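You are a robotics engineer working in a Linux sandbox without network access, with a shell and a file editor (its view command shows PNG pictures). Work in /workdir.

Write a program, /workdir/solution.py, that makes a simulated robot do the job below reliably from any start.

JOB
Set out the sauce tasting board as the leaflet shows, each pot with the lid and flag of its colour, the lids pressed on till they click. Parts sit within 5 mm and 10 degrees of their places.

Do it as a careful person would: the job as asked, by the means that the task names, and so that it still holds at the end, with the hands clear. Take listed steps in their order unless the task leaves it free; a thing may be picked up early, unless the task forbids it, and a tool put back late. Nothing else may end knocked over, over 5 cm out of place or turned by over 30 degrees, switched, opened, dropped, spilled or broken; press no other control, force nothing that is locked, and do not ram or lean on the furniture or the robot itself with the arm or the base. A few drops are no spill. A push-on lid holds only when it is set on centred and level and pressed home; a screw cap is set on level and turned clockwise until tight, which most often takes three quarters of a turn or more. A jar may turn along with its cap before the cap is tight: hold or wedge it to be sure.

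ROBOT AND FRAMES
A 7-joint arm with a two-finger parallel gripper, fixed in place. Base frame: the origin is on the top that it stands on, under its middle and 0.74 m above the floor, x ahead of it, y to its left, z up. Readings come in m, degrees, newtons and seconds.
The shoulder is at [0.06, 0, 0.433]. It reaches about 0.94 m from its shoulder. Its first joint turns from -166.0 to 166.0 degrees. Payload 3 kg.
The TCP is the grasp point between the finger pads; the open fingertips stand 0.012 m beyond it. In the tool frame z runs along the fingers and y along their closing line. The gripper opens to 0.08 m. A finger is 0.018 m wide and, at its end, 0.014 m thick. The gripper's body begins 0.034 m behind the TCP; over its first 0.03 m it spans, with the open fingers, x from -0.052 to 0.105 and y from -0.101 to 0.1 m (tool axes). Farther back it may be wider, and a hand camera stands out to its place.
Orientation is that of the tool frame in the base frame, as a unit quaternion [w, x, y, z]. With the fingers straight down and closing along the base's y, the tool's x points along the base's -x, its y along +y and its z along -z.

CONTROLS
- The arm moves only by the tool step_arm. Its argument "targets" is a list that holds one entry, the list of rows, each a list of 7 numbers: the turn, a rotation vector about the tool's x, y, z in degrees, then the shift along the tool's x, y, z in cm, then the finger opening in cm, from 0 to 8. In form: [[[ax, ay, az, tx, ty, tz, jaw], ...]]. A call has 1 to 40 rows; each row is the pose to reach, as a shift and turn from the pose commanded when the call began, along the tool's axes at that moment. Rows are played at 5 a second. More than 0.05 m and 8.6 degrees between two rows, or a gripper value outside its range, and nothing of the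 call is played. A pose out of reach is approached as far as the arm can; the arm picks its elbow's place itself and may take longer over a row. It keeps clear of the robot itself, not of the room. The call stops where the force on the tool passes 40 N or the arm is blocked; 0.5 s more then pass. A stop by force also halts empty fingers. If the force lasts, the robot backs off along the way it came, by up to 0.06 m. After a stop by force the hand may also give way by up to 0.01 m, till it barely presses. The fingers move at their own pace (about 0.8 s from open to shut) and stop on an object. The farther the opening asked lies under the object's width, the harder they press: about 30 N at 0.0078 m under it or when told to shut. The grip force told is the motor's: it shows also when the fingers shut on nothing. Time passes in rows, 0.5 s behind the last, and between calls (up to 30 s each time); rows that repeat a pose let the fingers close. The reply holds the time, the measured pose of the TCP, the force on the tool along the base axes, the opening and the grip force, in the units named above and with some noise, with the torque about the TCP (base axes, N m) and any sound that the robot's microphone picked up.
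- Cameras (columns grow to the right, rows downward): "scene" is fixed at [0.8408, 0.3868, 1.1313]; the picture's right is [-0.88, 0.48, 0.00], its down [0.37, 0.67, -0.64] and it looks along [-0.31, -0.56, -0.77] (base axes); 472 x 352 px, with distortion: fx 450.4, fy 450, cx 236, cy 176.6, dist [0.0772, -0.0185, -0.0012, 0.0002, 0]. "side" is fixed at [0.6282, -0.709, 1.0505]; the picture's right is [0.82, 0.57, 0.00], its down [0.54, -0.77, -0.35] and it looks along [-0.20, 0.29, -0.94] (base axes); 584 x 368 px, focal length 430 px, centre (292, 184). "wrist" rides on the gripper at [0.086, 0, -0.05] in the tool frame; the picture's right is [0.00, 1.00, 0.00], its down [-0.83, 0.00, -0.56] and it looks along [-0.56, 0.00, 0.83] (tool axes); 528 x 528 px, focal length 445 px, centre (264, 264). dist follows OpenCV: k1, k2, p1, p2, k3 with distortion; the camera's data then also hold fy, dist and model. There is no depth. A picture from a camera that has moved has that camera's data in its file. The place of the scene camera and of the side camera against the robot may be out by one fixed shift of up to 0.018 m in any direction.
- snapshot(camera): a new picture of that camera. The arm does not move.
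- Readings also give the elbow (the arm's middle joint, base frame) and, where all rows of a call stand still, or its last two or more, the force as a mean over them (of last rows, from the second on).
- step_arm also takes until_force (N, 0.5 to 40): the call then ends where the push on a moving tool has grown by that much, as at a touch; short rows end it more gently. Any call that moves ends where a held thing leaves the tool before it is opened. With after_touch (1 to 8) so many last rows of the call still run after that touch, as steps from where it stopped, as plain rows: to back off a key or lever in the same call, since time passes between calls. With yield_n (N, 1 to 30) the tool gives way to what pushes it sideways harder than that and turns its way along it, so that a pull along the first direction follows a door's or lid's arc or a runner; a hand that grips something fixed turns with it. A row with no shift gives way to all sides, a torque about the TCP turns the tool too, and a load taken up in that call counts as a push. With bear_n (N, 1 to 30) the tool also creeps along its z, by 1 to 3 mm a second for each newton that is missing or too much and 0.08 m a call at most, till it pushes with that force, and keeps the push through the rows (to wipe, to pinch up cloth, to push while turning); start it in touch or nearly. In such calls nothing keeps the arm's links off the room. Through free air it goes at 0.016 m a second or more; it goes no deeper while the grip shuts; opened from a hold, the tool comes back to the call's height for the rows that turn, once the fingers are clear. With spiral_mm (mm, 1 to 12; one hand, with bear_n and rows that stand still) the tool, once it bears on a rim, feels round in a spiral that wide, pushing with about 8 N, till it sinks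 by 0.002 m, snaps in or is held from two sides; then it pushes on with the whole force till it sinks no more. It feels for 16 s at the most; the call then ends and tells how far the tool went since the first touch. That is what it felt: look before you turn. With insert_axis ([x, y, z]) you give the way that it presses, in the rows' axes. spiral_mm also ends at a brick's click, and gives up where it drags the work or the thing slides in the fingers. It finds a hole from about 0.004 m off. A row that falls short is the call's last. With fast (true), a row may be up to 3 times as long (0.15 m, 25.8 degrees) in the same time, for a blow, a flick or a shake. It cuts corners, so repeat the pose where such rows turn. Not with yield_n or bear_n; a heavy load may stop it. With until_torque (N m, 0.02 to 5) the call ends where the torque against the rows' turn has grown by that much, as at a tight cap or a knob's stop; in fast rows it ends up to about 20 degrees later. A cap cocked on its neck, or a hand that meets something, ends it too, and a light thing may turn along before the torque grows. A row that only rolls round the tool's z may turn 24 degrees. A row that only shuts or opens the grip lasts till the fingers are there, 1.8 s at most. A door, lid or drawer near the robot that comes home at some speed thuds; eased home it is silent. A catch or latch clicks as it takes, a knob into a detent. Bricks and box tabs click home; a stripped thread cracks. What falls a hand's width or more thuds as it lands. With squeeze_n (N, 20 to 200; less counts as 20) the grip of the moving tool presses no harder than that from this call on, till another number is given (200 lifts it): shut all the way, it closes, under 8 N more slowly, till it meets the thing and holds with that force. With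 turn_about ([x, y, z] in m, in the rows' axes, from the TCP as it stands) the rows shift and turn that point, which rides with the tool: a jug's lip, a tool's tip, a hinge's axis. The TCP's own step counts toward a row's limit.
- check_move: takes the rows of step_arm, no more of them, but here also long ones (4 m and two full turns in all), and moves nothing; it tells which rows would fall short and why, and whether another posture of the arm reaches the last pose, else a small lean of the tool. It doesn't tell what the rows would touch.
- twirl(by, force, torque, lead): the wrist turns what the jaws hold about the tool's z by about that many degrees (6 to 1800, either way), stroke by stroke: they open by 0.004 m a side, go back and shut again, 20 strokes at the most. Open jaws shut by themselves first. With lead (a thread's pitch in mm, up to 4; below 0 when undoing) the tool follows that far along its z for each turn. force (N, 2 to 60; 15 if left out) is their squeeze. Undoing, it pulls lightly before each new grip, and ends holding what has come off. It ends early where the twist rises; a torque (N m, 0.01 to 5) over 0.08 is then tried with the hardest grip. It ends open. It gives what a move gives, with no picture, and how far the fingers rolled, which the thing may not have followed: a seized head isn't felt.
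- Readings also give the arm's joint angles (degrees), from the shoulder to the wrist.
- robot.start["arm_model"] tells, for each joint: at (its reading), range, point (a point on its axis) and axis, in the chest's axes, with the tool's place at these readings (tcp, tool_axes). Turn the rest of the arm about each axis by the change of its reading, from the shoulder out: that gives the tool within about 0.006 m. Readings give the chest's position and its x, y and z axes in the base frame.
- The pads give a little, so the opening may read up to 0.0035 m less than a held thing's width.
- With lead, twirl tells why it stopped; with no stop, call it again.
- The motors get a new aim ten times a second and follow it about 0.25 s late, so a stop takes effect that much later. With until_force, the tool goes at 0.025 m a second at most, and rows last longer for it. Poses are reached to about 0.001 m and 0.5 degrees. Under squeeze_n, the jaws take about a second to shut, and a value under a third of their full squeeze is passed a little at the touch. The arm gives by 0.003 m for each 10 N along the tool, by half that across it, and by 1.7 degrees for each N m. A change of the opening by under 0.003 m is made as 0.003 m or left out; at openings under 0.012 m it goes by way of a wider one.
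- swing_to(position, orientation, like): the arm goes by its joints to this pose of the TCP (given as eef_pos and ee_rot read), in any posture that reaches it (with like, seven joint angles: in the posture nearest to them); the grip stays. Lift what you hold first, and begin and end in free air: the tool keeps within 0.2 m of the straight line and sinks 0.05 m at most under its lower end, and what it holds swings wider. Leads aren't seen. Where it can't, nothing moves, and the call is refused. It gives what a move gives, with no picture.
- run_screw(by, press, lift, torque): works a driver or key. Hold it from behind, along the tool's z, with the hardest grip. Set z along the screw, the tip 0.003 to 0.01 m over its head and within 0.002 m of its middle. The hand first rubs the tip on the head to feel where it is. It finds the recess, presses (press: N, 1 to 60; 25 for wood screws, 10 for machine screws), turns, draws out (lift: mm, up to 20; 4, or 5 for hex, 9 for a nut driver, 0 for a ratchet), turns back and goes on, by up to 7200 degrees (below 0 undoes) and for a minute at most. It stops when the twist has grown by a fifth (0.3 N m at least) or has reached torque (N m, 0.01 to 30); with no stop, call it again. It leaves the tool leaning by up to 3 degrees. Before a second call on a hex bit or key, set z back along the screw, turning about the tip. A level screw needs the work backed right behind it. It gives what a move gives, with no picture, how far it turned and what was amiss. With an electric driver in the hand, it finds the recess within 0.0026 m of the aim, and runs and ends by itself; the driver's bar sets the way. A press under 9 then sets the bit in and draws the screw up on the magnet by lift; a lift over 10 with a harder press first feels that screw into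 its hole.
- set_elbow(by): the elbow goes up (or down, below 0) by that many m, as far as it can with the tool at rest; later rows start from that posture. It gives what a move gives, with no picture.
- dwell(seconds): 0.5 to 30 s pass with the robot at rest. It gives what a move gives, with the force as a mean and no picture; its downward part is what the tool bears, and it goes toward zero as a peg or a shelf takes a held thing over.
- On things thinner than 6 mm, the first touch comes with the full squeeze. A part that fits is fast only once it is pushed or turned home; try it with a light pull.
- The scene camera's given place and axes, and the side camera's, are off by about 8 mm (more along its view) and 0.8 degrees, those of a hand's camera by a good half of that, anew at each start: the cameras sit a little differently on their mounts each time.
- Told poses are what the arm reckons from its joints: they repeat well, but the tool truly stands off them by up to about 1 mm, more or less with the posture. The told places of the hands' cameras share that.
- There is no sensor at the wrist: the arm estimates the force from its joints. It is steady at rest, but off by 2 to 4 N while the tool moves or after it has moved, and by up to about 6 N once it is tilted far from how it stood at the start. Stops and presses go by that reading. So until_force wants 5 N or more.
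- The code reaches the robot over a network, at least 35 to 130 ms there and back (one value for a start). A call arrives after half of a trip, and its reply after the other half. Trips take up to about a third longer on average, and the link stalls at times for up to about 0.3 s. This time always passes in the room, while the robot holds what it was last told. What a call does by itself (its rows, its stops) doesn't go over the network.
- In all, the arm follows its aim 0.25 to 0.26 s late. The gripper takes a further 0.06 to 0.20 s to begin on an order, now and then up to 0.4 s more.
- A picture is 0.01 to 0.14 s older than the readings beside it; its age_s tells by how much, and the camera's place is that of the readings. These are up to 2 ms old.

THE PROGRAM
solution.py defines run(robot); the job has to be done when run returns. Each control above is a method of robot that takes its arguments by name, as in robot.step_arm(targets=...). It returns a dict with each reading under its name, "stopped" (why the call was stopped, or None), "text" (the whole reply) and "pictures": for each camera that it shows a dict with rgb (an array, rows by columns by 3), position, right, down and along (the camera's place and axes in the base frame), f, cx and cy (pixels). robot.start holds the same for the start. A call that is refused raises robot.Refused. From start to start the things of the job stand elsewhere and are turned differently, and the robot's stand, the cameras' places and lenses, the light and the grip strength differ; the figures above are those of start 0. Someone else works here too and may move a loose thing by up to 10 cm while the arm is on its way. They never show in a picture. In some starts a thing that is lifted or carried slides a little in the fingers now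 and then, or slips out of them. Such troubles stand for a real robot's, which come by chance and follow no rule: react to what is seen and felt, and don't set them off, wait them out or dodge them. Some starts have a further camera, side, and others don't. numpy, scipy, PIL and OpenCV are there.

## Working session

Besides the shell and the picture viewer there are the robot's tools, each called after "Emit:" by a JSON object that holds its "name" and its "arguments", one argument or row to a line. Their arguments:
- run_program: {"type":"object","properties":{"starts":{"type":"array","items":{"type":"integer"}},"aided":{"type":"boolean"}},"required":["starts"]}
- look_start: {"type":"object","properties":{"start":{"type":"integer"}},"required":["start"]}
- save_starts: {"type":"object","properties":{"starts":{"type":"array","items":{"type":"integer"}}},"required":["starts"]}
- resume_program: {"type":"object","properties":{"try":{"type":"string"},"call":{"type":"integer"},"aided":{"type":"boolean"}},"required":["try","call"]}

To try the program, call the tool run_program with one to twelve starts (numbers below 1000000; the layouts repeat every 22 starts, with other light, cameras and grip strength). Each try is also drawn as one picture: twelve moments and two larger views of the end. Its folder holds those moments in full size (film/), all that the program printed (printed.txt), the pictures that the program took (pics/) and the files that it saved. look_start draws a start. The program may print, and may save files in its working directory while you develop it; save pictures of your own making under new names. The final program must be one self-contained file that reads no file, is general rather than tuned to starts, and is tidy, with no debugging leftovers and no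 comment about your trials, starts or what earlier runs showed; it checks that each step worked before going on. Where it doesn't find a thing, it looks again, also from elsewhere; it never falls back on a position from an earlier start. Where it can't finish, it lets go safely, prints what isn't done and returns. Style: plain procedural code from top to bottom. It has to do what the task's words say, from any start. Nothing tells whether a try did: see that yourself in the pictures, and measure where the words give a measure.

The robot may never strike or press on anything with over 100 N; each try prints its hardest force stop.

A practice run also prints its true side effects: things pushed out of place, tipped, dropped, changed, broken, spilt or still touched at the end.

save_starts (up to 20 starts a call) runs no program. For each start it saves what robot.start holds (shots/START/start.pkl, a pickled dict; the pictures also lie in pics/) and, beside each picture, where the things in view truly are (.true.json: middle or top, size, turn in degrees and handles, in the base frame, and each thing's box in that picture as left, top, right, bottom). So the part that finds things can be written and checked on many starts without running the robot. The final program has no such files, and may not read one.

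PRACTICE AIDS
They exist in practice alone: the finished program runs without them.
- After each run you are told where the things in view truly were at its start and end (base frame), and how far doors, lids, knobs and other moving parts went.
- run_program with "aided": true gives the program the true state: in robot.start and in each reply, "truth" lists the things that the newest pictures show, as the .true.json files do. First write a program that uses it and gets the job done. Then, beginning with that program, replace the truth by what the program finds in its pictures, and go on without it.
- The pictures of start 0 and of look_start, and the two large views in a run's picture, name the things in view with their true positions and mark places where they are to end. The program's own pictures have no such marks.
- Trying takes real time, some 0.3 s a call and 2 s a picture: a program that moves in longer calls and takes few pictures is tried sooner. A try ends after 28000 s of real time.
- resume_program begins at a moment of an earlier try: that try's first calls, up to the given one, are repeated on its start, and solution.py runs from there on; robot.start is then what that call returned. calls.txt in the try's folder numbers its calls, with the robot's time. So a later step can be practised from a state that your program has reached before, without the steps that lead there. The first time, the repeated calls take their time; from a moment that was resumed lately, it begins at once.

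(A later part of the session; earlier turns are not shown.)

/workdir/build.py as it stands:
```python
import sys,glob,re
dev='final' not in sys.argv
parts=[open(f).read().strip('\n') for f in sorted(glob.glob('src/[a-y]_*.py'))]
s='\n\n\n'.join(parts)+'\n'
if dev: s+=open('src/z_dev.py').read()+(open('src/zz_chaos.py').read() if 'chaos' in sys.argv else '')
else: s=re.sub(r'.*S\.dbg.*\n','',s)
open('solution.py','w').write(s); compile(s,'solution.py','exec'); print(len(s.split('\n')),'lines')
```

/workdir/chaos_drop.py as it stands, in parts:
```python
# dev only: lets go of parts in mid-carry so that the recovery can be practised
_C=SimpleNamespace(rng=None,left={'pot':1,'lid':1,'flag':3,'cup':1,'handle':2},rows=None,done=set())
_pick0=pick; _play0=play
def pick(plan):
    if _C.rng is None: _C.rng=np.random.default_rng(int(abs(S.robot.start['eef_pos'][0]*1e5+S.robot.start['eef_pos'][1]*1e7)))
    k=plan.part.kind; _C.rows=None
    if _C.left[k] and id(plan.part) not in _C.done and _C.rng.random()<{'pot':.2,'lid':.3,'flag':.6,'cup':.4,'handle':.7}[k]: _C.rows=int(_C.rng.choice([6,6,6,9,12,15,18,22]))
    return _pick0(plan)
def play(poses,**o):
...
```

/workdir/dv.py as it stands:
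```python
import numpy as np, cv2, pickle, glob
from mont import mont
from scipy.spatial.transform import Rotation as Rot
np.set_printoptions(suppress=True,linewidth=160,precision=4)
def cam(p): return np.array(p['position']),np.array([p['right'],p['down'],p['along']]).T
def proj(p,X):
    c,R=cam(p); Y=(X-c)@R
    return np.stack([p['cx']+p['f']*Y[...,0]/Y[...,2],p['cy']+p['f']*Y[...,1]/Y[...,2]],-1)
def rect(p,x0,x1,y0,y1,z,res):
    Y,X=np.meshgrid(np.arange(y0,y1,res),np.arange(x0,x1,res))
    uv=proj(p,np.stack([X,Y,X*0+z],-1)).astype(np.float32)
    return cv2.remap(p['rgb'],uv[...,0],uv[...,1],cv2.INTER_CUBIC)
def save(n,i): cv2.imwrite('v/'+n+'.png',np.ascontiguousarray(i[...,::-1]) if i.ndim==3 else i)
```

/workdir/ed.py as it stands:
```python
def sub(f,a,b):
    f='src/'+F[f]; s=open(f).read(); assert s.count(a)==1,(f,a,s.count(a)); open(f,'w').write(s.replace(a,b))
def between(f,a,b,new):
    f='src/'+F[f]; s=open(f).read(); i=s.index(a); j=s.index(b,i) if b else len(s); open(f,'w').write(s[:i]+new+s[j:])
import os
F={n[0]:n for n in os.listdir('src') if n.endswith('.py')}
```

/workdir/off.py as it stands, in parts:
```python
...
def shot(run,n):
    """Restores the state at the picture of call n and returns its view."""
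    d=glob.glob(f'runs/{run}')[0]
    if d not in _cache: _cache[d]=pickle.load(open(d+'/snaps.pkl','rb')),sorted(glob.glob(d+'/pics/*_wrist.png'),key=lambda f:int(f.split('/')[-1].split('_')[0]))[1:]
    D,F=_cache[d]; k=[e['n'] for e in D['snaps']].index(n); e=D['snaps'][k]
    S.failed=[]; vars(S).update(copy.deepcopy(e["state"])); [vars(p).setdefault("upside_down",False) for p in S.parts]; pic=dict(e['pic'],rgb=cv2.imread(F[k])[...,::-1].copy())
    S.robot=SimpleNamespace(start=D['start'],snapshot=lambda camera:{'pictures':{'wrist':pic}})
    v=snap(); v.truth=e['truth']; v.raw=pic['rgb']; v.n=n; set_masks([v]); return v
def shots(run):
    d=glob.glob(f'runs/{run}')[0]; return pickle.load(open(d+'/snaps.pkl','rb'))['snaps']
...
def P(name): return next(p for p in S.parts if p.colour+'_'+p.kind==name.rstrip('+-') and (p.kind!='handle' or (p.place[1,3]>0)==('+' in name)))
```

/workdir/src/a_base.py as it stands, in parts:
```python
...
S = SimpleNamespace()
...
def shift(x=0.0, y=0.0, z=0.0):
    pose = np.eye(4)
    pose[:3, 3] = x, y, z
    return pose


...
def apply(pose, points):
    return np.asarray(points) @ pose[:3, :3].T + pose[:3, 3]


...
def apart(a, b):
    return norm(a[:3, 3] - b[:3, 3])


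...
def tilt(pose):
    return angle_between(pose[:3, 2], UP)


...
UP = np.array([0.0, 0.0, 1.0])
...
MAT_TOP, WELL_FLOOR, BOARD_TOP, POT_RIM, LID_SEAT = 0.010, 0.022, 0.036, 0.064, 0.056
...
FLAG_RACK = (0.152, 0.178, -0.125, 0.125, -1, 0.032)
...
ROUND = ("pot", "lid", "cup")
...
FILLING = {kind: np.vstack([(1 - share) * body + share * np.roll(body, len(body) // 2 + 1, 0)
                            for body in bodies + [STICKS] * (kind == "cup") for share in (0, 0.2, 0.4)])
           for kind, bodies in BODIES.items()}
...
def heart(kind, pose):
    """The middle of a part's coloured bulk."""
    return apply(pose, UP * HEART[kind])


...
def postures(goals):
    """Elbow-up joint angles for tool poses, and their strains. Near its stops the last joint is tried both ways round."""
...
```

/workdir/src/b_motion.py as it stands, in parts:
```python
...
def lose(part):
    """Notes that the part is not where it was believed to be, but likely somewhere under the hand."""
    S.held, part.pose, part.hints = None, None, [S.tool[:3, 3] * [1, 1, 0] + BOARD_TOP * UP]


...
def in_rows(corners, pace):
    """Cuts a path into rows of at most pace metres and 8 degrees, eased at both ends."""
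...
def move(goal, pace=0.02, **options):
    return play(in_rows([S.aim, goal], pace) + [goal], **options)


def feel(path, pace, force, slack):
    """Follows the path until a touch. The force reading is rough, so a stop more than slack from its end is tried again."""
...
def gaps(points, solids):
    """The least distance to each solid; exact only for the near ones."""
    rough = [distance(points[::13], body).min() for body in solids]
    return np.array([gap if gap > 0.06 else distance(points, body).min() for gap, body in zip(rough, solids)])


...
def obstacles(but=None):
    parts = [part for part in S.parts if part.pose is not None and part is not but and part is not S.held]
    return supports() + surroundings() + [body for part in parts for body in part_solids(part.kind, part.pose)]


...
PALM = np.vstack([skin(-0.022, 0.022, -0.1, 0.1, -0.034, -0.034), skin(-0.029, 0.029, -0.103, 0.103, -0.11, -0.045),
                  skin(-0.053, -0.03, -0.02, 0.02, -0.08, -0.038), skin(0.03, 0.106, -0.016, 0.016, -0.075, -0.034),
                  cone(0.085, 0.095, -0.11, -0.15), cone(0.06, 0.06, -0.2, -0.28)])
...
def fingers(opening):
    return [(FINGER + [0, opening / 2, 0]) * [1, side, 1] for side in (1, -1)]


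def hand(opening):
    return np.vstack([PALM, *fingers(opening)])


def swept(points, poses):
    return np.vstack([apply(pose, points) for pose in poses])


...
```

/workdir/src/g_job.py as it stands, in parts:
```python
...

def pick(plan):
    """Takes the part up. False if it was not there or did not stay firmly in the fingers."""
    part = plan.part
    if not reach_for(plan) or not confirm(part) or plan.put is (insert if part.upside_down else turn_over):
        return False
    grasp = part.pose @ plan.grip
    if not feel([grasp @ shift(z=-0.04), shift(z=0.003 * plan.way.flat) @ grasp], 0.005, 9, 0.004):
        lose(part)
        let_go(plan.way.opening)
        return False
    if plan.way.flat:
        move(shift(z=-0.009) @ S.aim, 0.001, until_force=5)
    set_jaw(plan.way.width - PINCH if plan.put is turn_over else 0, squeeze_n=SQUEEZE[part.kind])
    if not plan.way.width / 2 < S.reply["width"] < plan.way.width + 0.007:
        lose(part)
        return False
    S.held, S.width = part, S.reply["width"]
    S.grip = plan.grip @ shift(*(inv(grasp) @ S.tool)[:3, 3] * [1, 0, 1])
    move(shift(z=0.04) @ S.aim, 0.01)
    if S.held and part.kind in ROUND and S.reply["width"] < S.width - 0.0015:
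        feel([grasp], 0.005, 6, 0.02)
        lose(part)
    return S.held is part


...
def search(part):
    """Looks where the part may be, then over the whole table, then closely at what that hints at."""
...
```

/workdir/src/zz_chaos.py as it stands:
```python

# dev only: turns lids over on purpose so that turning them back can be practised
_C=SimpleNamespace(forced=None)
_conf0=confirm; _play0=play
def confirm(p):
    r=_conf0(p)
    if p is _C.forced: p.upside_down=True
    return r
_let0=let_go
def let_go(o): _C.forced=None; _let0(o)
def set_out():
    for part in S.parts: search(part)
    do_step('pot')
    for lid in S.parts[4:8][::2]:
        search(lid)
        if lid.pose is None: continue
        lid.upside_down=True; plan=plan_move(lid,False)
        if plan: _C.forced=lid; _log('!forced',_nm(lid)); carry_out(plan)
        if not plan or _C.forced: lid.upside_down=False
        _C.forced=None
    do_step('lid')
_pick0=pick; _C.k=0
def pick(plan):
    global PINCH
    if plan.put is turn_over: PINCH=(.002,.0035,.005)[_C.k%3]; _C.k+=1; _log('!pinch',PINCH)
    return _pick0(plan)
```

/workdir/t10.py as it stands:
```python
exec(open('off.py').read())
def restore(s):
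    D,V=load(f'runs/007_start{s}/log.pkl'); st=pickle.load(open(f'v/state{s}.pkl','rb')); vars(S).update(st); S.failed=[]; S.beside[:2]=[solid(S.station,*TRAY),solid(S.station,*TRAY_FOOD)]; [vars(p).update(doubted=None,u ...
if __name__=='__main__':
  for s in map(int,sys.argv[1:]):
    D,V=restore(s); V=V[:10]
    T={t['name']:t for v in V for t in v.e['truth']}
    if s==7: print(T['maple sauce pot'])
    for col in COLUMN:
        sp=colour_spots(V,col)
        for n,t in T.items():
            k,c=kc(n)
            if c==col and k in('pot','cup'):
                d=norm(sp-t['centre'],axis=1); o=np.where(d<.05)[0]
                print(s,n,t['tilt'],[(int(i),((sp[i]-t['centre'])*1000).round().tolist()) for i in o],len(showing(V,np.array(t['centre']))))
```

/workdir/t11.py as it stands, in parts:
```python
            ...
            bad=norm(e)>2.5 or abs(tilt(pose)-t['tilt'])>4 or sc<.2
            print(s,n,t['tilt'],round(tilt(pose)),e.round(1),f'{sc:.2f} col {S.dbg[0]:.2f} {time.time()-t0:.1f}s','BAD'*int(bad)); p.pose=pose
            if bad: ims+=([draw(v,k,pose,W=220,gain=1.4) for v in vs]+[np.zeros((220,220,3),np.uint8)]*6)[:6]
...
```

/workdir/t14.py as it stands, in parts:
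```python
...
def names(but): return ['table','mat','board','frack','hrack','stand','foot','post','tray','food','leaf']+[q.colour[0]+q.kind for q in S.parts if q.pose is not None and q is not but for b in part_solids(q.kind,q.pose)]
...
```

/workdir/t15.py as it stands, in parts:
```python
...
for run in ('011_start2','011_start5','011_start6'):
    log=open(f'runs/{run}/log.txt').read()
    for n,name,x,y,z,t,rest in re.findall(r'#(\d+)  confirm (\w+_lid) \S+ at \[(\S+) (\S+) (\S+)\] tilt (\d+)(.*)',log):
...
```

```bash
cd /workdir && cat > e1.py <<'EOF'
exec(open('ed.py').read())
sub('g','''def pick(plan):''','''def way_off(part):
    """Poses that lift the held part. From the table's front edge they first bring it in low over the mat, if there is room."""
    inward = FLAG_RACK[0] - 0.012 - apply(inv(S.station), heart(part.kind, part.pose))[0]
    points, solids = np.vstack([hand(S.width), apply(inv(S.grip), FILLING[part.kind])]), obstacles()[2:]
    low = shift(z=max(0.005, MAT_TOP + 0.005 - apply(part.pose, FILLING[part.kind])[:, 2].min())) @ S.aim

    def slid(*steps):
        return [low] + [shift(*S.station[:3, :3] @ step) @ low for step in steps]

    def clear(path):
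        return gaps(swept(points, in_rows(path, 0.012)), solids).min() > 0.005

    if part.kind in ROUND and inward < -0.05:
        first = next((x for x in np.arange(inward, 0, 0.005) if clear(slid((x, 0, 0)))), 0)
        for along in sorted(np.linspace(-0.2, 0.2, 21), key=abs):
            path = slid((first, 0, 0), (first, along, 0), (inward, along, 0), (inward, along, 0.035))
            if clear(path) and postures(path)[1].max() < 2 and can_follow(path):
                return path
    return [shift(z=0.04) @ S.aim]


def pick(plan):''')
sub('g','''    move(shift(z=0.04) @ S.aim, 0.01)
    if S.held and part.kind in ROUND and S.reply["width"] < S.width - 0.0015:
        feel([grasp], 0.005, 6, 0.02)
''','''    path = way_off(part)
    play([row for start, end in zip([S.aim] + path, path) for row in in_rows([start, end], 0.012) + [end]])
    if S.held and part.kind in ROUND and S.reply["width"] < S.width - 0.0015:
        feel([shift(z=-0.04) @ S.aim], 0.005, 6, 0.02)
''')
EOF
python3 e1.py; python3 build.py; cat > t58.py <<'EOF'
exec(open('off.py').read())
can_follow=lambda p:True
for a in sys.argv[1:]:
    run=a.replace('_','_start'); E=shots(run); o=[]
    for l in open(f'runs/{run}/log.txt'):
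        m=re.search(r'#(\d+) +confirm (\w+_(?:pot|lid|cup)) ',l)
        if not m or 'inplace' in l: continue
        shot(run,int(m[1])); p=P(m[2]); u=apply(inv(S.station),heart(p.kind,p.pose))
        if u[0]<.19: continue
        S.aim=S.tool@shift(z=.06); S.held=p; S.grip=inv(p.pose)@S.aim; S.width={'pot':.051,'lid':.058,'cup':.046}[p.kind]; t0=time.time(); path=way_off(p)
        o.append(f"{m[2][0]}{p.kind}({u[0]*1e3:.0f},{u[1]*1e3:.0f},{tilt(p.pose):.0f})"+(' UP' if len(path)==1 else ' '+str((S.station[:3,:3].T@(path[2]-path[0])[:3,3]*1e3).round()[:2]))+f' {time.time()-t0:.1f}s')
    print(a,' | '.join(o))
EOF
python3 t58.py 021_{100..111} 023_6 020_{48,51,52,55}
```

```text
1660 lines
021_100 opot(259,-122,85) UP 1.3s | gpot(234,-373,21) [-94.   0.] 0.0s | glid(192,382,16) [-52.   0.] 0.0s
021_101 rpot(235,-157,19) [-55. -80.] 0.3s | ypot(255,-275,84) [-95. -40.] 0.2s | glid(200,176,0) [-15.  60.] 0.2s | olid(223,15,17) UP 1.0s
021_102 glid(207,374,15) [-67.  -0.] 0.0s
021_103 rpot(193,-166,0) [ -8. -80.] 0.4s | glid(213,324,0) [-48. -40.] 0.3s
021_104 ypot(210,-360,0) UP 0.8s | rpot(257,-208,83) UP 0.8s | olid(205,247,0) [-60.  20.] 0.1s | glid(221,333,18) [-81.  -0.] 0.0s
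021_105 rpot(236,-7,19) UP 1.0s | olid(209,182,0) [-29.  60.] 0.2s | glid(193,372,18) [-53.  -0.] 0.0s | ocup(200,-225,0) [-60.  -0.] 0.0s
021_106 rpot(234,-132,20) UP 1.0s | gpot(254,-31,84) UP 1.1s | olid(222,148,18) [-17. 100.] 0.3s
021_107 ypot(207,-331,0) [-37.  40.] 0.1s | opot(207,-100,0) UP 0.8s | olid(208,207,0) UP 1.0s | rlid(228,393,11) [-88.   0.] 0.1s
021_108 ypot(206,-343,0) [-66.  -0.] 0.1s | olid(201,211,0) [-31.  60.] 0.3s
021_109 
021_110 rpot(234,2,22) UP 1.0s | glid(196,388,14) [-56.  -0.] 0.0s | olid(221,92,18) [ -6. 160.] 0.6s
021_111 rpot(235,-148,20) UP 0.8s | ypot(255,-315,85) [-50. -20.] 0.1s | glid(211,388,12) [-71.   0.] 0.1s | olid(231,139,15) [ -6. 100.] 0.7s
023_6 rpot(232,-149,24) [-37. -80.] 0.3s | ypot(236,-332,17) [-96.  -0.] 0.0s | glid(202,330,0) [-62.   0.] 0.0s | olid(229,3,15) UP 0.7s
020_48 gpot(235,61,19) UP 1.6s | rpot(234,-106,20) [ -19. -120.] 0.8s | glid(225,361,14) [-85.   0.] 0.1s | olid(218,238,20) [-78.  -0.] 0.1s | olid(198,186,0) [-28.  80.] 0.4s
020_51 opot(234,-86,20) [ -19. -140.] 0.8s | olid(197,220,0) [-37.  20.] 0.1s | glid(199,352,0) [-14. -40.] 0.1s
020_52 ypot(197,-330,0) UP 0.6s | olid(217,212,22) [-22.  20.] 0.1s | gcup(192,-284,0) [-52.   0.] 0.0s
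020_55 gpot(234,-129,20) [ -19. -120.] 0.5s | rpot(234,-29,21) UP 0.8s | glid(208,364,17) [-68.  -0.] 0.0s
```

```bash
cd /workdir && cat t14.py | head -20; cat > t59.py <<'EOF'
exec(open('t14.py').read())
for a in sys.argv[1:]:
    run,nm=a.split(':'); run=run.replace('_','_start')
    n=next(int(m[1]) for l in open(f'runs/{run}/log.txt') for m in [re.search(r'#(\d+) +confirm '+nm,l)] if m)
    shot(run,n); p=P(nm); u=apply(inv(S.station),heart(p.kind,p.pose)); N=names(p)[2:]
    S.aim=S.tool@shift(z=.06); S.held=p; S.grip=inv(p.pose)@S.aim; S.width={'pot':.051,'lid':.058,'cup':.046}[p.kind]; sol=obstacles()[2:]
    low = shift(z=max(0.005, MAT_TOP + 0.005 - apply(p.pose, FILLING[p.kind])[:, 2].min())) @ S.aim; T=inv(S.station)@low
    print(a,(u*1e3).round(),'tool x',T[:3,0],'z',T[:3,2],'strain',postures([low])[1])
    for st in ((0,0),(-.02,0),(.14-u[0],0),(0,-.2),(0,.2)):
        path=in_rows([low,shift(*S.station[:3,:2]@st)@low],.012); o=[]
        for pts in (PALM,np.vstack(fingers(S.width)),apply(inv(S.grip),FILLING[p.kind])):
            g=gaps(swept(pts,path),sol); o.append(f'{N[g.argmin()]} {g.min()*1e3:.0f}')
        print('    ',np.array(st),o)
EOF
python3 t59.py 021_100:orange_pot 021_104:red_pot 021_104:yellow_pot 021_105:red_pot 021_106:green_pot 021_107:orange_pot 021_110:red_pot 021_111:red_pot 020_48:green_pot
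```

```text
__name__='x'; exec(open('t10.py').read())
from collections import Counter
def names(but): return ['table','mat','board','frack','hrack','stand','foot','post','tray','food','leaf']+[q.colour[0]+q.kind for q in S.parts if q.pose is not None and q is not but for b in part_solids(q.kind,q.pose)]
def why(p,pose,fine=False):
    spins=np.array([turn(z=a) for a in range(0,360,15 if p.kind in ROUND else 180)]); sol=obstacles(but=p); N=names(p); R=[]; nr=0
    for k,w in enumerate(ways_to_grip(p.kind,fine)):
        tools=pose@spins@w.pose; ok=(-tools[:,2,2]>.34)&(tools[:,2,0]>-.6)&(abs(tools[:,2,1])<.75)
        if not ok.any(): continue
        J,st=postures(tools[ok])
        for i,t,j,c in zip(np.where(ok)[0],tools[ok],J,st):
            if c==np.inf: nr+=1; continue
            lifted=shift(z=.05)@t; stops=[t,t@shift(z=-.03),t@shift(z=-.06),shift(z=.025)@t,lifted,raised(lifted,.17)]
            a=gaps(swept(np.vstack(fingers(w.opening)),stops[:2]),sol); b=gaps(swept(PALM,stops),sol)
            R.append((min(a.min(),b.min()-.002),f'  way{k} b{angle_between(-w.pose[:3,2],UP):.0f} spin{i} lean{180-tilt(t):.0f} strain{c:.1f} tips {N[a.argmin()]} {a.min()*1e3:.0f} palm {N[b.argmin()]} {b.min()*1e3:.0f}'))
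    print(' unreachable',nr,'reachable',len(R)); [print(r[1]) for r in sorted(R,reverse=True)[:4]]
if sys.argv[0]=='t14.py':
  for s,i in ((1,0),(7,12),(8,0),(11,14),(12,3),(12,6)):
    D,V=restore(s); p=S.parts[i]
    for q in S.parts[:i]: q.pose=S.board@q.place
    print(s,p.colour,p.kind,'base',heart(p.kind,p.pose),'station',apply(inv(S.station),heart(p.kind,p.pose))*1000,'axis',(inv(S.station)@p.pose)[:3,2])
021_100:orange_pot [ 259. -122.   24.] tool x [ 0.91  0.07 -0.41] z [-0.41 -0.03 -0.91] strain [2.72]
     [0 0] ['frack 61', 'frack 72', 'frack 51']
     [-0.02  0.  ] ['oflag 45', 'frack 51', 'frack 31']
     [-0.12  0.  ] ['gflag -2', 'frack -7', 'frack -13']
     [ 0.  -0.2] ['gpot 36', 'gpot -2', 'gpot 4']
     [0.  0.2] ['frack 61', 'frack 71', 'frack 51']
021_104:red_pot [ 257. -208.   24.] tool x [-1.    0.08 -0.01] z [ 0.01 -0.   -1.  ] strain [0.]
     [0 0] ['ocup 36', 'frack 87', 'frack 80']
     [-0.02  0.  ] ['ocup 18', 'frack 65', 'frack 70']
     [-0.12  0.  ] ['ocup -7', 'ocup 9', 'ocup -5']
     [ 0.  -0.2] ['ocup 32', 'frack 90', 'frack 85']
     [0.  0.2] ['oflag -2', 'frack 69', 'frack 48']
021_104:yellow_pot [ 210. -360.   38.] tool x [-0.33  0.85 -0.4 ] z [ 0.15 -0.38 -0.91] strain [0.]
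     [0 0] ['ocup 24', 'rpot 100', 'rpot 109']
     [-0.02  0.  ] ['ocup 8', 'rpot 99', 'ocup 107']
     [-0.07  0.  ] ['ocup -19', 'ocup 87', 'ocup 81']
     [ 0.  -0.2] ['ocup 28', 'rpot 106', 'rpot 115']
     [0.  0.2] ['ocup -17', 'rpot -10', 'rpot -6']
021_105:red_pot [236.  -7.  33.] tool x [ 0.96 -0.24 -0.11] z [-0.13 -0.06 -0.99] strain [0.03]
     [0 0] ['gflag 21', 'frack 40', 'frack 30']
     [-0.02  0.  ] ['yflag 7', 'frack 20', 'frack 10']
     [-0.1  0. ] ['gflag -2', 'gflag -2', 'frack -13']
     [ 0.  -0.2] ['ocup -7', 'ocup -4', 'ocup -8']
     [0.  0.2] ['yflag 20', 'olid 17', 'olid -3']
021_106:green_pot [254. -31.  24.] tool x [-0.67 -0.07  0.74] z [-0.73 -0.08 -0.68] strain [0.]
     [0 0] ['gflag 51', 'frack 64', 'frack 45']
     [-0.02  0.  ] ['gflag 38', 'frack 43', 'frack 25']
     [-0.11  0.  ] ['gflag -2', 'frack -7', 'frack -13']
     [ 0.  -0.2] ['gflag 51', 'frack 63', 'frack 45']
     [0.  0.2] ['olid 44', 'olid 13', 'olid -3']
021_107:orange_pot [ 207. -100.   38.] tool x [-0.91  0.    0.41] z [-0.41  0.01 -0.91] strain [0.]
     [0 0] ['oflag 10', 'frack 16', 'frack 7']
     [-0.02  0.  ] ['oflag 6', 'frack 6', 'frack -11']
     [-0.07  0.  ] ['oflag -2', 'gflag -2', 'frack -13']
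     [ 0.  -0.2] ['oflag 10', 'frack 16', 'frack 7']
     [0.  0.2] ['yflag 10', 'frack 16', 'frack 7']
021_110:red_pot [234.   2.  33.] tool x [ 0.95 -0.25 -0.16] z [-0.18 -0.06 -0.98] strain [0.02]
     [0 0] ['yflag 24', 'olid 22', 'frack 27']
     [-0.02  0.  ] ['yflag 8', 'frack 18', 'frack 7']
     [-0.09  0.  ] ['gflag -2', 'yflag -2', 'frack -13']
     [ 0.  -0.2] ['oflag 20', 'olid 27', 'frack 27']
     [0.  0.2] ['yflag 20', 'olid 21', 'olid 1']
021_111:red_pot [ 235. -148.   33.] tool x [ 0.88 -0.46 -0.09] z [-0.16 -0.11 -0.98] strain [0.02]
     [0 0] ['gcup 25', 'gcup 40', 'frack 34']
     [-0.02  0.  ] ['gcup 9', 'gcup 20', 'frack 17']
     [-0.09  0.  ] ['gcup -12', 'gcup -20', 'gcup -21']
     [ 0.  -0.2] ['gcup 19', 'ypot -11', 'ypot -10']
     [0.  0.2] ['gcup 10', 'olid 20', 'frack 28']
020_48:green_pot [235.  61.  33.] tool x [ 0.95 -0.3  -0.1 ] z [-0.12 -0.05 -0.99] strain [0.]
     [0 0] ['gflag 20', 'frack 38', 'frack 29']
     [-0.02  0.  ] ['gflag 7', 'frack 18', 'frack 9']
     [-0.1  0. ] ['rflag -2', 'yflag -2', 'frack -13']
     [ 0.  -0.2] ['oflag 19', 'rpot -8', 'rpot -11']
     [0.  0.2] ['rflag 19', 'olid 21', 'olid 1']
```

```bash
cd /workdir && cat > e1.py <<'EOF'
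exec(open('ed.py').read())
between('g','def way_off(part):','def pick(plan):','''def way_off(part):
    """Rows that lift the held part. From the table's front edge they bring it in over the mat, low if there is room."""
    inward = 0.13 - apply(inv(S.station), heart(part.kind, part.pose))[0]
    points, solids = np.vstack([hand(S.width), apply(inv(S.grip), FILLING[part.kind])]), obstacles()[2:]
    low = shift(z=max(0.005, MAT_TOP + 0.005 - apply(part.pose, FILLING[part.kind])[:, 2].min())) @ S.aim

    def slid(*steps):
        return [low] + [shift(*S.station[:3, :3] @ step) @ low for step in steps]

    def clear(path, room):
        return gaps(swept(points, in_rows(path, 0.012)), solids).min() > room

    def rows(path):
        return [row for start, end in zip([S.aim] + path, path) if apart(start, end) > 0
                for row in in_rows([start, end], min(0.025, 0.004 + apart(start, end) / 6)) + [end]]

    if part.kind in ROUND and inward < -0.065:
        first = next((x for x in np.arange(inward, 0, 0.005) if clear(slid((x, 0, 0)), 0.005)), 0)
        around = [slid((first, 0, 0), (first, y, 0), (inward, y, 0), (inward, y, 0.035))
                  for y in sorted(np.arange(-11, 12) * 0.02, key=abs)]
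        over = [slid((x, 0, 0), (x, 0, z), (inward, 0, z)) for x in (first, 0) for z in np.arange(0.035, 0.13, 0.015)]
        for path in around + over:
            if clear(path[-2:], 0.012) and clear(path, 0.0045) and postures(path)[1].max() < 4 and can_follow(path):
                return rows(path)
    return rows([shift(z=0.04) @ S.aim])


''')
between('g','    path = way_off(part)\n','        lose(part)\n    return S.held is part','''    play(way_off(part))
    if S.held and part.kind in ROUND and S.reply["width"] < S.width - 0.0015 and S.aim[2, 3] < grasp[2, 3] + 0.06:
        feel([shift(z=-0.06) @ S.aim], 0.005, 6, 0.04)
''')
EOF
python3 e1.py; python3 build.py; sed -i 's/.* UP. if len(path)==1.*/        d=S.station[:3,:3].T@(path[-1]-S.aim)[:3,3]*1e3; o.append(f"{m[2][0]}{p.kind}({u[0]*1e3:.0f},{u[1]*1e3:.0f}) {d[0]:.0f},{d[1]:.0f},{d[2]:.0f} r{len(path)}")/' t58.py; python3 t58.py 021_{100..111} 023_6 020_{48,51,52,55}
```

```text
1665 lines
021_100 opot(259,-122) -129,0,110 r25 | gpot(234,-373) -104,20,50 r23 | glid(192,382) 0,0,40 r6
021_101 rpot(235,-157) -105,-80,50 r32 | ypot(255,-275) -125,-60,50 r31 | glid(200,176) -70,60,40 r29 | olid(223,15) -93,220,50 r33
021_102 glid(207,374) -77,0,50 r18
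021_103 rpot(193,-166) 0,0,40 r6 | glid(213,324) -83,100,40 r30
021_104 ypot(210,-360) -80,0,85 r23 | rpot(257,-208) -127,-0,125 r25 | olid(205,247) -75,-0,40 r22 | glid(221,333) -91,0,50 r18
021_105 rpot(236,-7) -106,-0,110 r24 | olid(209,182) -79,120,40 r31 | glid(193,372) 0,0,40 r6 | ocup(200,-225) -70,-0,40 r17
021_106 rpot(234,-132) -104,0,125 r24 | gpot(254,-31) -124,-220,50 r35 | olid(222,148) -92,200,50 r33
021_107 ypot(207,-331) -77,60,40 r29 | opot(207,-100) -77,0,100 r18 | olid(208,207) -78,0,55 r23 | rlid(228,393) -98,-0,50 r18
021_108 ypot(206,-343) -76,-0,40 r17 | olid(201,211) -71,0,55 r23
021_109 
021_110 rpot(234,2) -104,0,110 r24 | glid(196,388) -66,-0,50 r18 | olid(221,92) -91,160,50 r31
021_111 rpot(235,-148) -105,0,125 r25 | ypot(255,-315) -125,-20,50 r30 | glid(211,388) -81,-0,50 r18 | olid(231,139) -101,200,50 r33
023_6 rpot(232,-149) -102,0,110 r25 | ypot(236,-332) -106,0,50 r18 | glid(202,330) -72,-0,40 r17 | olid(229,3) -99,-0,110 r24
020_48 gpot(235,61) -105,0,110 r24 | rpot(234,-106) -104,0,110 r24 | glid(225,361) -95,0,50 r18 | olid(218,238) -88,0,50 r18 | olid(198,186) -68,180,40 r32
020_51 opot(234,-86) -104,-160,50 r32 | olid(197,220) -67,60,40 r29 | glid(199,352) -69,-60,40 r29
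020_52 ypot(197,-330) 0,0,40 r6 | olid(217,212) -87,40,50 r29 | gcup(192,-284) 0,0,40 r6
020_55 gpot(234,-129) -104,-100,50 r30 | rpot(234,-29) -104,-220,50 r34 | glid(208,364) -78,0,50 r18
```

```bash
cd /workdir && cp src/zz_chaos.py chaos_flip.py && cp chaos_drop.py src/zz_chaos.py && sed -i "s/left={'pot':1,'lid':1,'flag':3,'cup':1,'handle':2}/left={'pot':1,'lid':2,'flag':1,'cup':1,'handle':2}/; s/{'pot':.2,'lid':.3,'flag':.6,'cup':.4,'handle':.7}/{'pot':.25,'lid':.5,'flag':.25,'cup':.4,'handle':.8}/; s/\[6,6,6,9,12,15,18,22\]/[6,6,9,11,13,15,18,22]/" src/zz_chaos.py && python3 build.py chaos
```

```text
1688 lines
```

Emit:
{"name": "run_program", "arguments": {
  "starts": [0,1,6,8,11,13,17,19],
  "aided": true
}}

```text
start 0: the program ran to its end; ended at 1704 s after 794 calls; force stops 0; side effects: none; picture: runs/024_start0/film.png
truly, at the start (base frame, m): maple sauce pot middle [0.464, -0.655, 0.031], turned 17.0 degrees; yellow flag middle [0.44, -0.326, 0.05], turned 90.0 degrees; ginger sauce pot middle [0.379, -0.736, 0.031], turned 34.0 degrees; orange flag middle [0.44, -0.462, 0.05], turned 90.0 degrees; chilli sauce pot middle [0.505, -0.358, 0.027], turned 142.0 degrees; red flag middle [0.44, -0.258, 0.05], turned 90.0 degrees; herb sauce pot middle [0.345, -0.597, 0.031], turned 90.0 degrees; green flag middle [0.44, -0.394, 0.05], turned 90.0 degrees; celery cup middle [0.18, -0.792, 0.021], turned -160.0 degrees; carrot cup middle [0.209, -0.673, 0.055], turned 3.0 degrees; board handle middle [0.238, -0.12, 0.046], turned 90.0 degrees; board handle middle [0.238, -0.04, 0.046], turned 90.0 degrees; yellow pot lid middle [0.447, -0.154, 0.016], turned -176.0 degrees; orange pot lid middle [0.495, -0.268, 0.014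], turned 157.0 degrees; red pot lid middle [0.304, 0.023, 0.015], turned 1.0 degrees; green pot lid middle [0.47, 0.027, 0.013], turned -78.0 degrees
truly, at the end (base frame, m): maple sauce pot middle [0.317, -0.468, 0.043], turned 10.0 degrees; yellow flag middle [0.269, -0.468, 0.062], turned 93.0 degrees; ginger sauce pot middle [0.317, -0.396, 0.043], turned 27.0 degrees; orange flag middle [0.269, -0.396, 0.062], turned 90.0 degrees; chilli sauce pot middle [0.317, -0.324, 0.043], turned -71.0 degrees; red flag middle [0.267, -0.325, 0.062], turned -90.0 degrees; herb sauce pot middle [0.317, -0.252, 0.043], turned 110.0 degrees; green flag middle [0.269, -0.252, 0.062], turned 90.0 degrees; celery cup middle [0.227, -0.432, 0.067], turned 121.0 degrees; carrot cup middle [0.227, -0.288, 0.067], turned 56.0 degrees; board handle middle [0.275, -0.204, 0.058], turned 90.0 degrees; board handle middle [0.275, -0.516, 0.058], turned 90.0 degrees; yellow pot lid middle [0.317, -0.468, 0.062], turned 79.0 degrees; orange pot lid middle [0.317, -0.396, 0.062], turned -49.0 degrees; red pot lid middle [0.317, -0.324, 0.062], turned -104.0 degrees; green pot lid middle [0.317, -0.252, 0.062], turned -111.0 degrees
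The board is set out.

start 1: the program ran to its end; ended at 916 s after 444 calls; force stops 0; side effects: none; picture: runs/024_start1/film.png
truly, at the start (base frame, m): maple sauce pot middle [0.523, -0.676, 0.022], turned -77.0 degrees; yellow flag middle [0.44, -0.326, 0.05], turned 90.0 degrees; ginger sauce pot middle [0.322, -0.688, 0.031], turned 162.0 degrees; orange flag middle [0.44, -0.462, 0.05], turned 90.0 degrees; chilli sauce pot middle [0.506, -0.508, 0.026], turned 121.0 degrees; red flag middle [0.44, -0.258, 0.05], turned 90.0 degrees; herb sauce pot middle [0.408, -0.604, 0.031], turned -5.0 degrees; green flag middle [0.44, -0.394, 0.05], turned 90.0 degrees; celery cup middle [0.423, -0.529, 0.055], turned -8.0 degrees; carrot cup middle [0.204, -0.663, 0.055], turned -166.0 degrees; board handle middle [0.238, -0.12, 0.046], turned 90.0 degrees; board handle middle [0.238, -0.04, 0.046], turned 90.0 degrees; yellow pot lid middle [0.355, -0.123, 0.016], turned 90.0 degrees; orange pot lid middle [0.506, -0.221, 0.012], turned 36.0 degrees; red pot lid middle [0.403, 0.013, 0.016], turned -109.0 degrees; green pot lid middle [0.485, 0.028, 0.012], turned -1.0 degrees
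truly, at the end (base frame, m): maple sauce pot middle [0.32, -0.469, 0.043], turned -9.0 degrees; yellow flag middle [0.271, -0.469, 0.062], turned -91.0 degrees; ginger sauce pot middle [0.319, -0.396, 0.043], turned -168.0 degrees; orange flag middle [0.273, -0.396, 0.062], turned -90.0 degrees; chilli sauce pot middle [0.318, -0.325, 0.043], turned -58.0 degrees; red flag middle [0.268, -0.324, 0.062], turned -90.0 degrees; herb sauce pot middle [0.317, -0.252, 0.043], turned 30.0 degrees; green flag middle [0.268, -0.253, 0.062], turned 90.0 degrees; celery cup middle [0.229, -0.433, 0.067], turned 34.0 degrees; carrot cup middle [0.227, -0.289, 0.067], turned -153.0 degrees; board handle middle [0.276, -0.205, 0.058], turned 91.0 degrees; board handle middle [0.277, -0.516, 0.058], turned 90.0 degrees; yellow pot lid middle [0.32, -0.469, 0.062], turned -156.0 degrees; orange pot lid middle [0.319, -0.396, 0.062], turned 8.0 degrees; red pot lid middle [0.318, -0.325, 0.062], turned 167.0 degrees; green pot lid middle [0.317, -0.252, 0.062], turned -102.0 degrees
The board is set out.

start 6: the program ran to its end; ended at 955 s after 487 calls; force stops 0; side effects: none; picture: runs/024_start6/film.png
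truly, at the start (base frame, m): maple sauce pot middle [0.508, -0.691, 0.026], turned -39.0 degrees; yellow flag middle [0.44, -0.326, 0.05], turned 90.0 degrees; ginger sauce pot middle [0.152, -0.672, 0.026], turned -3.0 degrees; orange flag middle [0.44, -0.462, 0.05], turned 90.0 degrees; chilli sauce pot middle [0.504, -0.509, 0.027], turned 64.0 degrees; red flag middle [0.44, -0.258, 0.05], turned 90.0 degrees; herb sauce pot middle [0.405, -0.586, 0.031], turned -100.0 degrees; green flag middle [0.44, -0.394, 0.05], turned 90.0 degrees; celery cup middle [0.197, -0.582, 0.055], turned -175.0 degrees; carrot cup middle [0.284, -0.735, 0.055], turned -69.0 degrees; board handle middle [0.238, -0.12, 0.046], turned 90.0 degrees; board handle middle [0.238, -0.04, 0.046], turned 90.0 degrees; yellow pot lid middle [0.349, -0.131, 0.016], turned 176.0 degrees; orange pot lid middle [0.504, -0.357, 0.013], turned -54.0 degrees; red pot lid middle [0.359, -0.046, 0.016], turned 178.0 degrees; green pot lid middle [0.477, -0.029, 0.016], turned -128.0 degrees
truly, at the end (base frame, m): maple sauce pot middle [0.317, -0.469, 0.043], turned 78.0 degrees; yellow flag middle [0.269, -0.468, 0.062], turned 87.0 degrees; ginger sauce pot middle [0.316, -0.396, 0.043], turned -41.0 degrees; orange flag middle [0.269, -0.396, 0.062], turned 90.0 degrees; chilli sauce pot middle [0.317, -0.323, 0.043], turned 29.0 degrees; red flag middle [0.267, -0.324, 0.062], turned -90.0 degrees; herb sauce pot middle [0.317, -0.252, 0.043], turned -117.0 degrees; green flag middle [0.27, -0.252, 0.062], turned -90.0 degrees; celery cup middle [0.227, -0.432, 0.067], turned -110.0 degrees; carrot cup middle [0.226, -0.287, 0.067], turned -56.0 degrees; board handle middle [0.274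, -0.517, 0.058], turned -90.0 degrees; board handle middle [0.275, -0.205, 0.058], turned 90.0 degrees; yellow pot lid middle [0.317, -0.469, 0.062], turned -177.0 degrees; orange pot lid middle [0.316, -0.396, 0.062], turned 106.0 degrees; red pot lid middle [0.317, -0.323, 0.062], turned 85.0 degrees; green pot lid middle [0.317, -0.252, 0.062], turned -128.0 degrees
The board is set out.

start 8: the program ran to its end; ended at 1074 s after 537 calls; force stops 0; side effects: fl handle1 on the floor; picture: runs/024_start8/film.png
truly, at the start (base frame, m): maple sauce pot middle [0.74, 0.522, 0.031], turned -80.0 degrees; yellow flag middle [0.376, 0.49, 0.05], turned 180.0 degrees; ginger sauce pot middle [0.72, 0.231, 0.031], turned 86.0 degrees; orange flag middle [0.512, 0.49, 0.05], turned 180.0 degrees; chilli sauce pot middle [0.619, 0.501, 0.031], turned -92.0 degrees; red flag middle [0.308, 0.49, 0.05], turned 180.0 degrees; herb sauce pot middle [0.666, 0.435, 0.031], turned 1.0 degrees; green flag middle [0.444, 0.49, 0.05], turned 180.0 degrees; celery cup middle [0.752, 0.43, 0.055], turned -12.0 degrees; carrot cup middle [0.838, 0.337, 0.022], turned 104.0 degrees; board handle middle [0.17, 0.288, 0.046], turned 180.0 degrees; board handle middle [0.09, 0.288, 0.046], turned 180.0 degrees; yellow pot lid middle [0.173, 0.405, 0.016], turned 180.0 degrees; orange pot lid middle [0.198, 0.542, 0.015], turned 136.0 degrees; red pot lid middle [0.074, 0.399, 0.016], turned -46.0 degrees; green pot lid middle [0.054, 0.501, 0.016], turned -150.0 degrees
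truly, at the end (base frame, m): maple sauce pot middle [0.519, 0.367, 0.043], turned 46.0 degrees; yellow flag middle [0.519, 0.321, 0.062], turned 0.0 degrees; ginger sauce pot middle [0.447, 0.367, 0.043], turned 115.0 degrees; orange flag middle [0.446, 0.319, 0.062], turned -180.0 degrees; chilli sauce pot middle [0.374, 0.367, 0.043], turned -33.0 degrees; red flag middle [0.374, 0.319, 0.062], turned 180.0 degrees; herb sauce pot middle [0.302, 0.367, 0.043], turned -88.0 degrees; green flag middle [0.302, 0.318, 0.062], turned 180.0 degrees; celery cup middle [0.482, 0.276, 0.067], turned 0.0 degrees; carrot cup middle [0.339, 0.277, 0.067], turned -113.0 degrees; board handle middle [0.254, 0.326, 0.058], turned 180.0 degrees; board handle middle [-0.406, 0.77, -0.734], turned -126.0 degrees; yellow pot lid middle [0.519, 0.367, 0.062], turned -51.0 degrees; orange pot lid middle [0.447, 0.367, 0.062], turned 135.0 degrees; red pot lid middle [0.374, 0.367, 0.062], turned -34.0 degrees; green pot lid middle [0.302, 0.367, 0.062], turned -156.0 degrees
Not done: black handle

start 11: the program ran to its end; ended at 1237 s after 587 calls; force stops 0; side effects: none; picture: runs/024_start11/film.png
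truly, at the start (base frame, m): maple sauce pot middle [0.726, -0.15, 0.031], turned 19.0 degrees; yellow flag middle [0.542, 0.081, 0.05], turned 135.0 degrees; ginger sauce pot middle [0.602, -0.428, 0.023], turned 131.0 degrees; orange flag middle [0.638, -0.015, 0.05], turned 135.0 degrees; chilli sauce pot middle [0.633, 0.084, 0.026], turned 139.0 degrees; red flag middle [0.494, 0.129, 0.05], turned 135.0 degrees; herb sauce pot middle [0.704, 0.012, 0.026], turned -41.0 degrees; green flag middle [0.59, 0.033, 0.05], turned 135.0 degrees; celery cup middle [0.622, -0.237, 0.055], turned 24.0 degrees; carrot cup middle [0.722, -0.265, 0.055], turned -43.0 degrees; board handle middle [0.253, 0.084, 0.046], turned 135.0 degrees; board handle middle [0.197, 0.14, 0.046], turned 135.0 degrees; yellow pot lid middle [0.338, 0.164, 0.016], turned 135.0 degrees; orange pot lid middle [0.455, 0.202, 0.016], turned -76.0 degrees; red pot lid middle [0.257, 0.26, 0.016], turned -120.0 degrees; green pot lid middle [0.339, 0.344, 0.013], turned 65.0 degrees
truly, at the end (base frame, m): maple sauce pot middle [0.555, -0.106, 0.043], turned 134.0 degrees; yellow flag middle [0.52, -0.142, 0.062], turned -45.0 degrees; ginger sauce pot middle [0.503, -0.056, 0.043], turned -124.0 degrees; orange flag middle [0.471, -0.089, 0.062], turned 135.0 degrees; chilli sauce pot middle [0.453, -0.004, 0.043], turned -66.0 degrees; red flag middle [0.419, -0.039, 0.062], turned -45.0 degrees; herb sauce pot middle [0.402, 0.046, 0.043], turned -45.0 degrees; green flag middle [0.368, 0.012, 0.062], turned 135.0 degrees; celery cup middle [0.465, -0.145, 0.067], turned 79.0 degrees; carrot cup middle [0.364, -0.042, 0.067], turned -28.0 degrees; board handle middle [0.56, -0.17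, 0.058], turned -44.0 degrees; board handle middle [0.341, 0.049, 0.058], turned -45.0 degrees; yellow pot lid middle [0.555, -0.106, 0.062], turned -100.0 degrees; orange pot lid middle [0.51, 0.035, 0.016], turned -125.0 degrees; red pot lid middle [0.453, -0.004, 0.062], turned -152.0 degrees; green pot lid middle [0.402, 0.046, 0.062], turned 58.0 degrees
Not done: orange lid

start 13: the program ran to its end; ended at 1225 s after 545 calls; force stops 0; side effects: none; picture: runs/024_start13/film.png
truly, at the start (base frame, m): maple sauce pot middle [0.522, -0.634, 0.022], turned -91.0 degrees; yellow flag middle [0.44, -0.326, 0.05], turned 90.0 degrees; ginger sauce pot middle [0.356, -0.739, 0.031], turned 31.0 degrees; orange flag middle [0.44, -0.462, 0.05], turned 90.0 degrees; chilli sauce pot middle [0.506, -0.517, 0.026], turned -124.0 degrees; red flag middle [0.44, -0.258, 0.05], turned 90.0 degrees; herb sauce pot middle [0.404, -0.598, 0.031], turned -28.0 degrees; green flag middle [0.44, -0.394, 0.05], turned 90.0 degrees; celery cup middle [0.304, -0.614, 0.055], turned -79.0 degrees; carrot cup middle [0.202, -0.717, 0.055], turned 52.0 degrees; board handle middle [0.238, -0.12, 0.046], turned 90.0 degrees; board handle middle [0.238, -0.04, 0.046], turned 90.0 degrees; yellow pot lid middle [0.332, -0.136, 0.016], turned 1.0 degrees; orange pot lid middle [0.497, -0.345, 0.014], turned 129.0 degrees; red pot lid middle [0.352, 0.007, 0.016], turned 35.0 degrees; green pot lid middle [0.475, -0.184, 0.016], turned 20.0 degrees
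truly, at the end (base frame, m): maple sauce pot middle [0.316, -0.469, 0.043], turned 30.0 degrees; yellow flag middle [0.269, -0.468, 0.062], turned -90.0 degrees; ginger sauce pot middle [0.317, -0.397, 0.043], turned 25.0 degrees; orange flag middle [0.269, -0.397, 0.062], turned 90.0 degrees; chilli sauce pot middle [0.316, -0.325, 0.043], turned -141.0 degrees; red flag middle [0.267, -0.324, 0.062], turned 90.0 degrees; herb sauce pot middle [0.316, -0.253, 0.043], turned 7.0 degrees; green flag middle [0.271, -0.253, 0.062], turned 90.0 degrees; celery cup middle [0.226, -0.432, 0.067], turned -49.0 degrees; carrot cup middle [0.226, -0.288, 0.067], turned 79.0 degrees; board handle middle [0.275, -0.205, 0.058], turned -91.0 degrees; board handle middle [0.274, -0.517, 0.058], turned 90.0 degrees; yellow pot lid middle [0.316, -0.469, 0.062], turned 20.0 degrees; orange pot lid middle [0.317, -0.397, 0.062], turned -66.0 degrees; red pot lid middle [0.397, -0.255, 0.016], turned -174.0 degrees; green pot lid middle [0.316, -0.253, 0.062], turned 40.0 degrees
Not done: red lid

start 17: the program ran to its end; ended at 975 s after 491 calls; force stops 0; side effects: none; picture: runs/024_start17/film.png
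truly, at the start (base frame, m): maple sauce pot middle [0.393, -0.685, 0.031], turned -87.0 degrees; yellow flag middle [0.49, -0.326, 0.05], turned 90.0 degrees; ginger sauce pot middle [0.451, -0.529, 0.031], turned 98.0 degrees; orange flag middle [0.49, -0.462, 0.05], turned 90.0 degrees; chilli sauce pot middle [0.558, -0.367, 0.026], turned -16.0 degrees; red flag middle [0.49, -0.258, 0.05], turned 90.0 degrees; herb sauce pot middle [0.279, -0.693, 0.031], turned -99.0 degrees; green flag middle [0.49, -0.394, 0.05], turned 90.0 degrees; celery cup middle [0.29, -0.597, 0.055], turned 90.0 degrees; carrot cup middle [0.525, -0.585, 0.055], turned 120.0 degrees; board handle middle [0.288, -0.12, 0.046], turned 90.0 degrees; board handle middle [0.288, -0.04, 0.046], turned 90.0 degrees; yellow pot lid middle [0.386, -0.112, 0.016], turned 177.0 degrees; orange pot lid middle [0.534, -0.177, 0.016], turned -56.0 degrees; red pot lid middle [0.411, 0.031, 0.013], turned 116.0 degrees; green pot lid middle [0.518, 0.012, 0.014], turned -156.0 degrees
truly, at the end (base frame, m): maple sauce pot middle [0.367, -0.469, 0.043], turned -92.0 degrees; yellow flag middle [0.317, -0.468, 0.062], turned -90.0 degrees; ginger sauce pot middle [0.367, -0.396, 0.043], turned 57.0 degrees; orange flag middle [0.321, -0.397, 0.062], turned 90.0 degrees; chilli sauce pot middle [0.366, -0.324, 0.043], turned 133.0 degrees; red flag middle [0.321, -0.324, 0.062], turned -90.0 degrees; herb sauce pot middle [0.367, -0.252, 0.043], turned -54.0 degrees; green flag middle [0.319, -0.252, 0.062], turned 88.0 degrees; celery cup middle [0.277, -0.432, 0.067], turned -25.0 degrees; carrot cup middle [0.277, -0.288, 0.067], turned 125.0 degrees; board handle middle [0.326, -0.204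, 0.058], turned 90.0 degrees; board handle middle [0.324, -0.516, 0.058], turned -90.0 degrees; yellow pot lid middle [0.367, -0.469, 0.062], turned -178.0 degrees; orange pot lid middle [0.367, -0.396, 0.062], turned -117.0 degrees; red pot lid middle [0.366, -0.324, 0.062], turned -6.0 degrees; green pot lid middle [0.367, -0.252, 0.062], turned -170.0 degrees
The board is set out.

start 19: the program ran to its end; ended at 1074 s after 531 calls; force stops 0; side effects: none; picture: runs/024_start19/film.png
truly, at the start (base frame, m): maple sauce pot middle [0.482, -0.691, 0.031], turned 156.0 degrees; yellow flag middle [0.44, -0.326, 0.05], turned 90.0 degrees; ginger sauce pot middle [0.482, -0.46, 0.031], turned 0.0 degrees; orange flag middle [0.44, -0.462, 0.05], turned 90.0 degrees; chilli sauce pot middle [0.295, -0.574, 0.031], turned 8.0 degrees; red flag middle [0.44, -0.258, 0.05], turned 90.0 degrees; herb sauce pot middle [0.337, -0.649, 0.031], turned 6.0 degrees; green flag middle [0.44, -0.394, 0.05], turned 90.0 degrees; celery cup middle [0.178, -0.665, 0.055], turned -158.0 degrees; carrot cup middle [0.317, -0.738, 0.055], turned -42.0 degrees; board handle middle [0.238, -0.12, 0.046], turned 90.0 degrees; board handle middle [0.238, -0.04, 0.046], turned 90.0 degrees; yellow pot lid middle [0.355, -0.123, 0.016], turned 90.0 degrees; orange pot lid middle [0.483, -0.153, 0.016], turned -71.0 degrees; red pot lid middle [0.503, 0.033, 0.011], turned 106.0 degrees; green pot lid middle [0.453, -0.068, 0.016], turned 14.0 degrees
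truly, at the end (base frame, m): maple sauce pot middle [0.317, -0.468, 0.043], turned 147.0 degrees; yellow flag middle [0.269, -0.468, 0.062], turned -90.0 degrees; ginger sauce pot middle [0.317, -0.396, 0.043], turned -34.0 degrees; orange flag middle [0.267, -0.396, 0.062], turned 90.0 degrees; chilli sauce pot middle [0.317, -0.324, 0.043], turned 52.0 degrees; red flag middle [0.271, -0.324, 0.062], turned 90.0 degrees; herb sauce pot middle [0.317, -0.251, 0.043], turned 102.0 degrees; green flag middle [0.269, -0.252, 0.062], turned 90.0 degrees; celery cup middle [0.226, -0.432, 0.067], turned -130.0 degrees; carrot cup middle [0.228, -0.289, 0.067], turned -9.0 degrees; board handle middle [0.274, -0.516, 0.058], turned 90.0 degrees; board handle middle [0.275, -0.204, 0.058], turned 90.0 degrees; yellow pot lid middle [0.317, -0.468, 0.062], turned -154.0 degrees; orange pot lid middle [0.317, -0.396, 0.062], turned -128.0 degrees; red pot lid middle [0.317, -0.324, 0.062], turned 82.0 degrees; green pot lid middle [0.317, -0.251, 0.062], turned -45.0 degrees
The board is set out.
```

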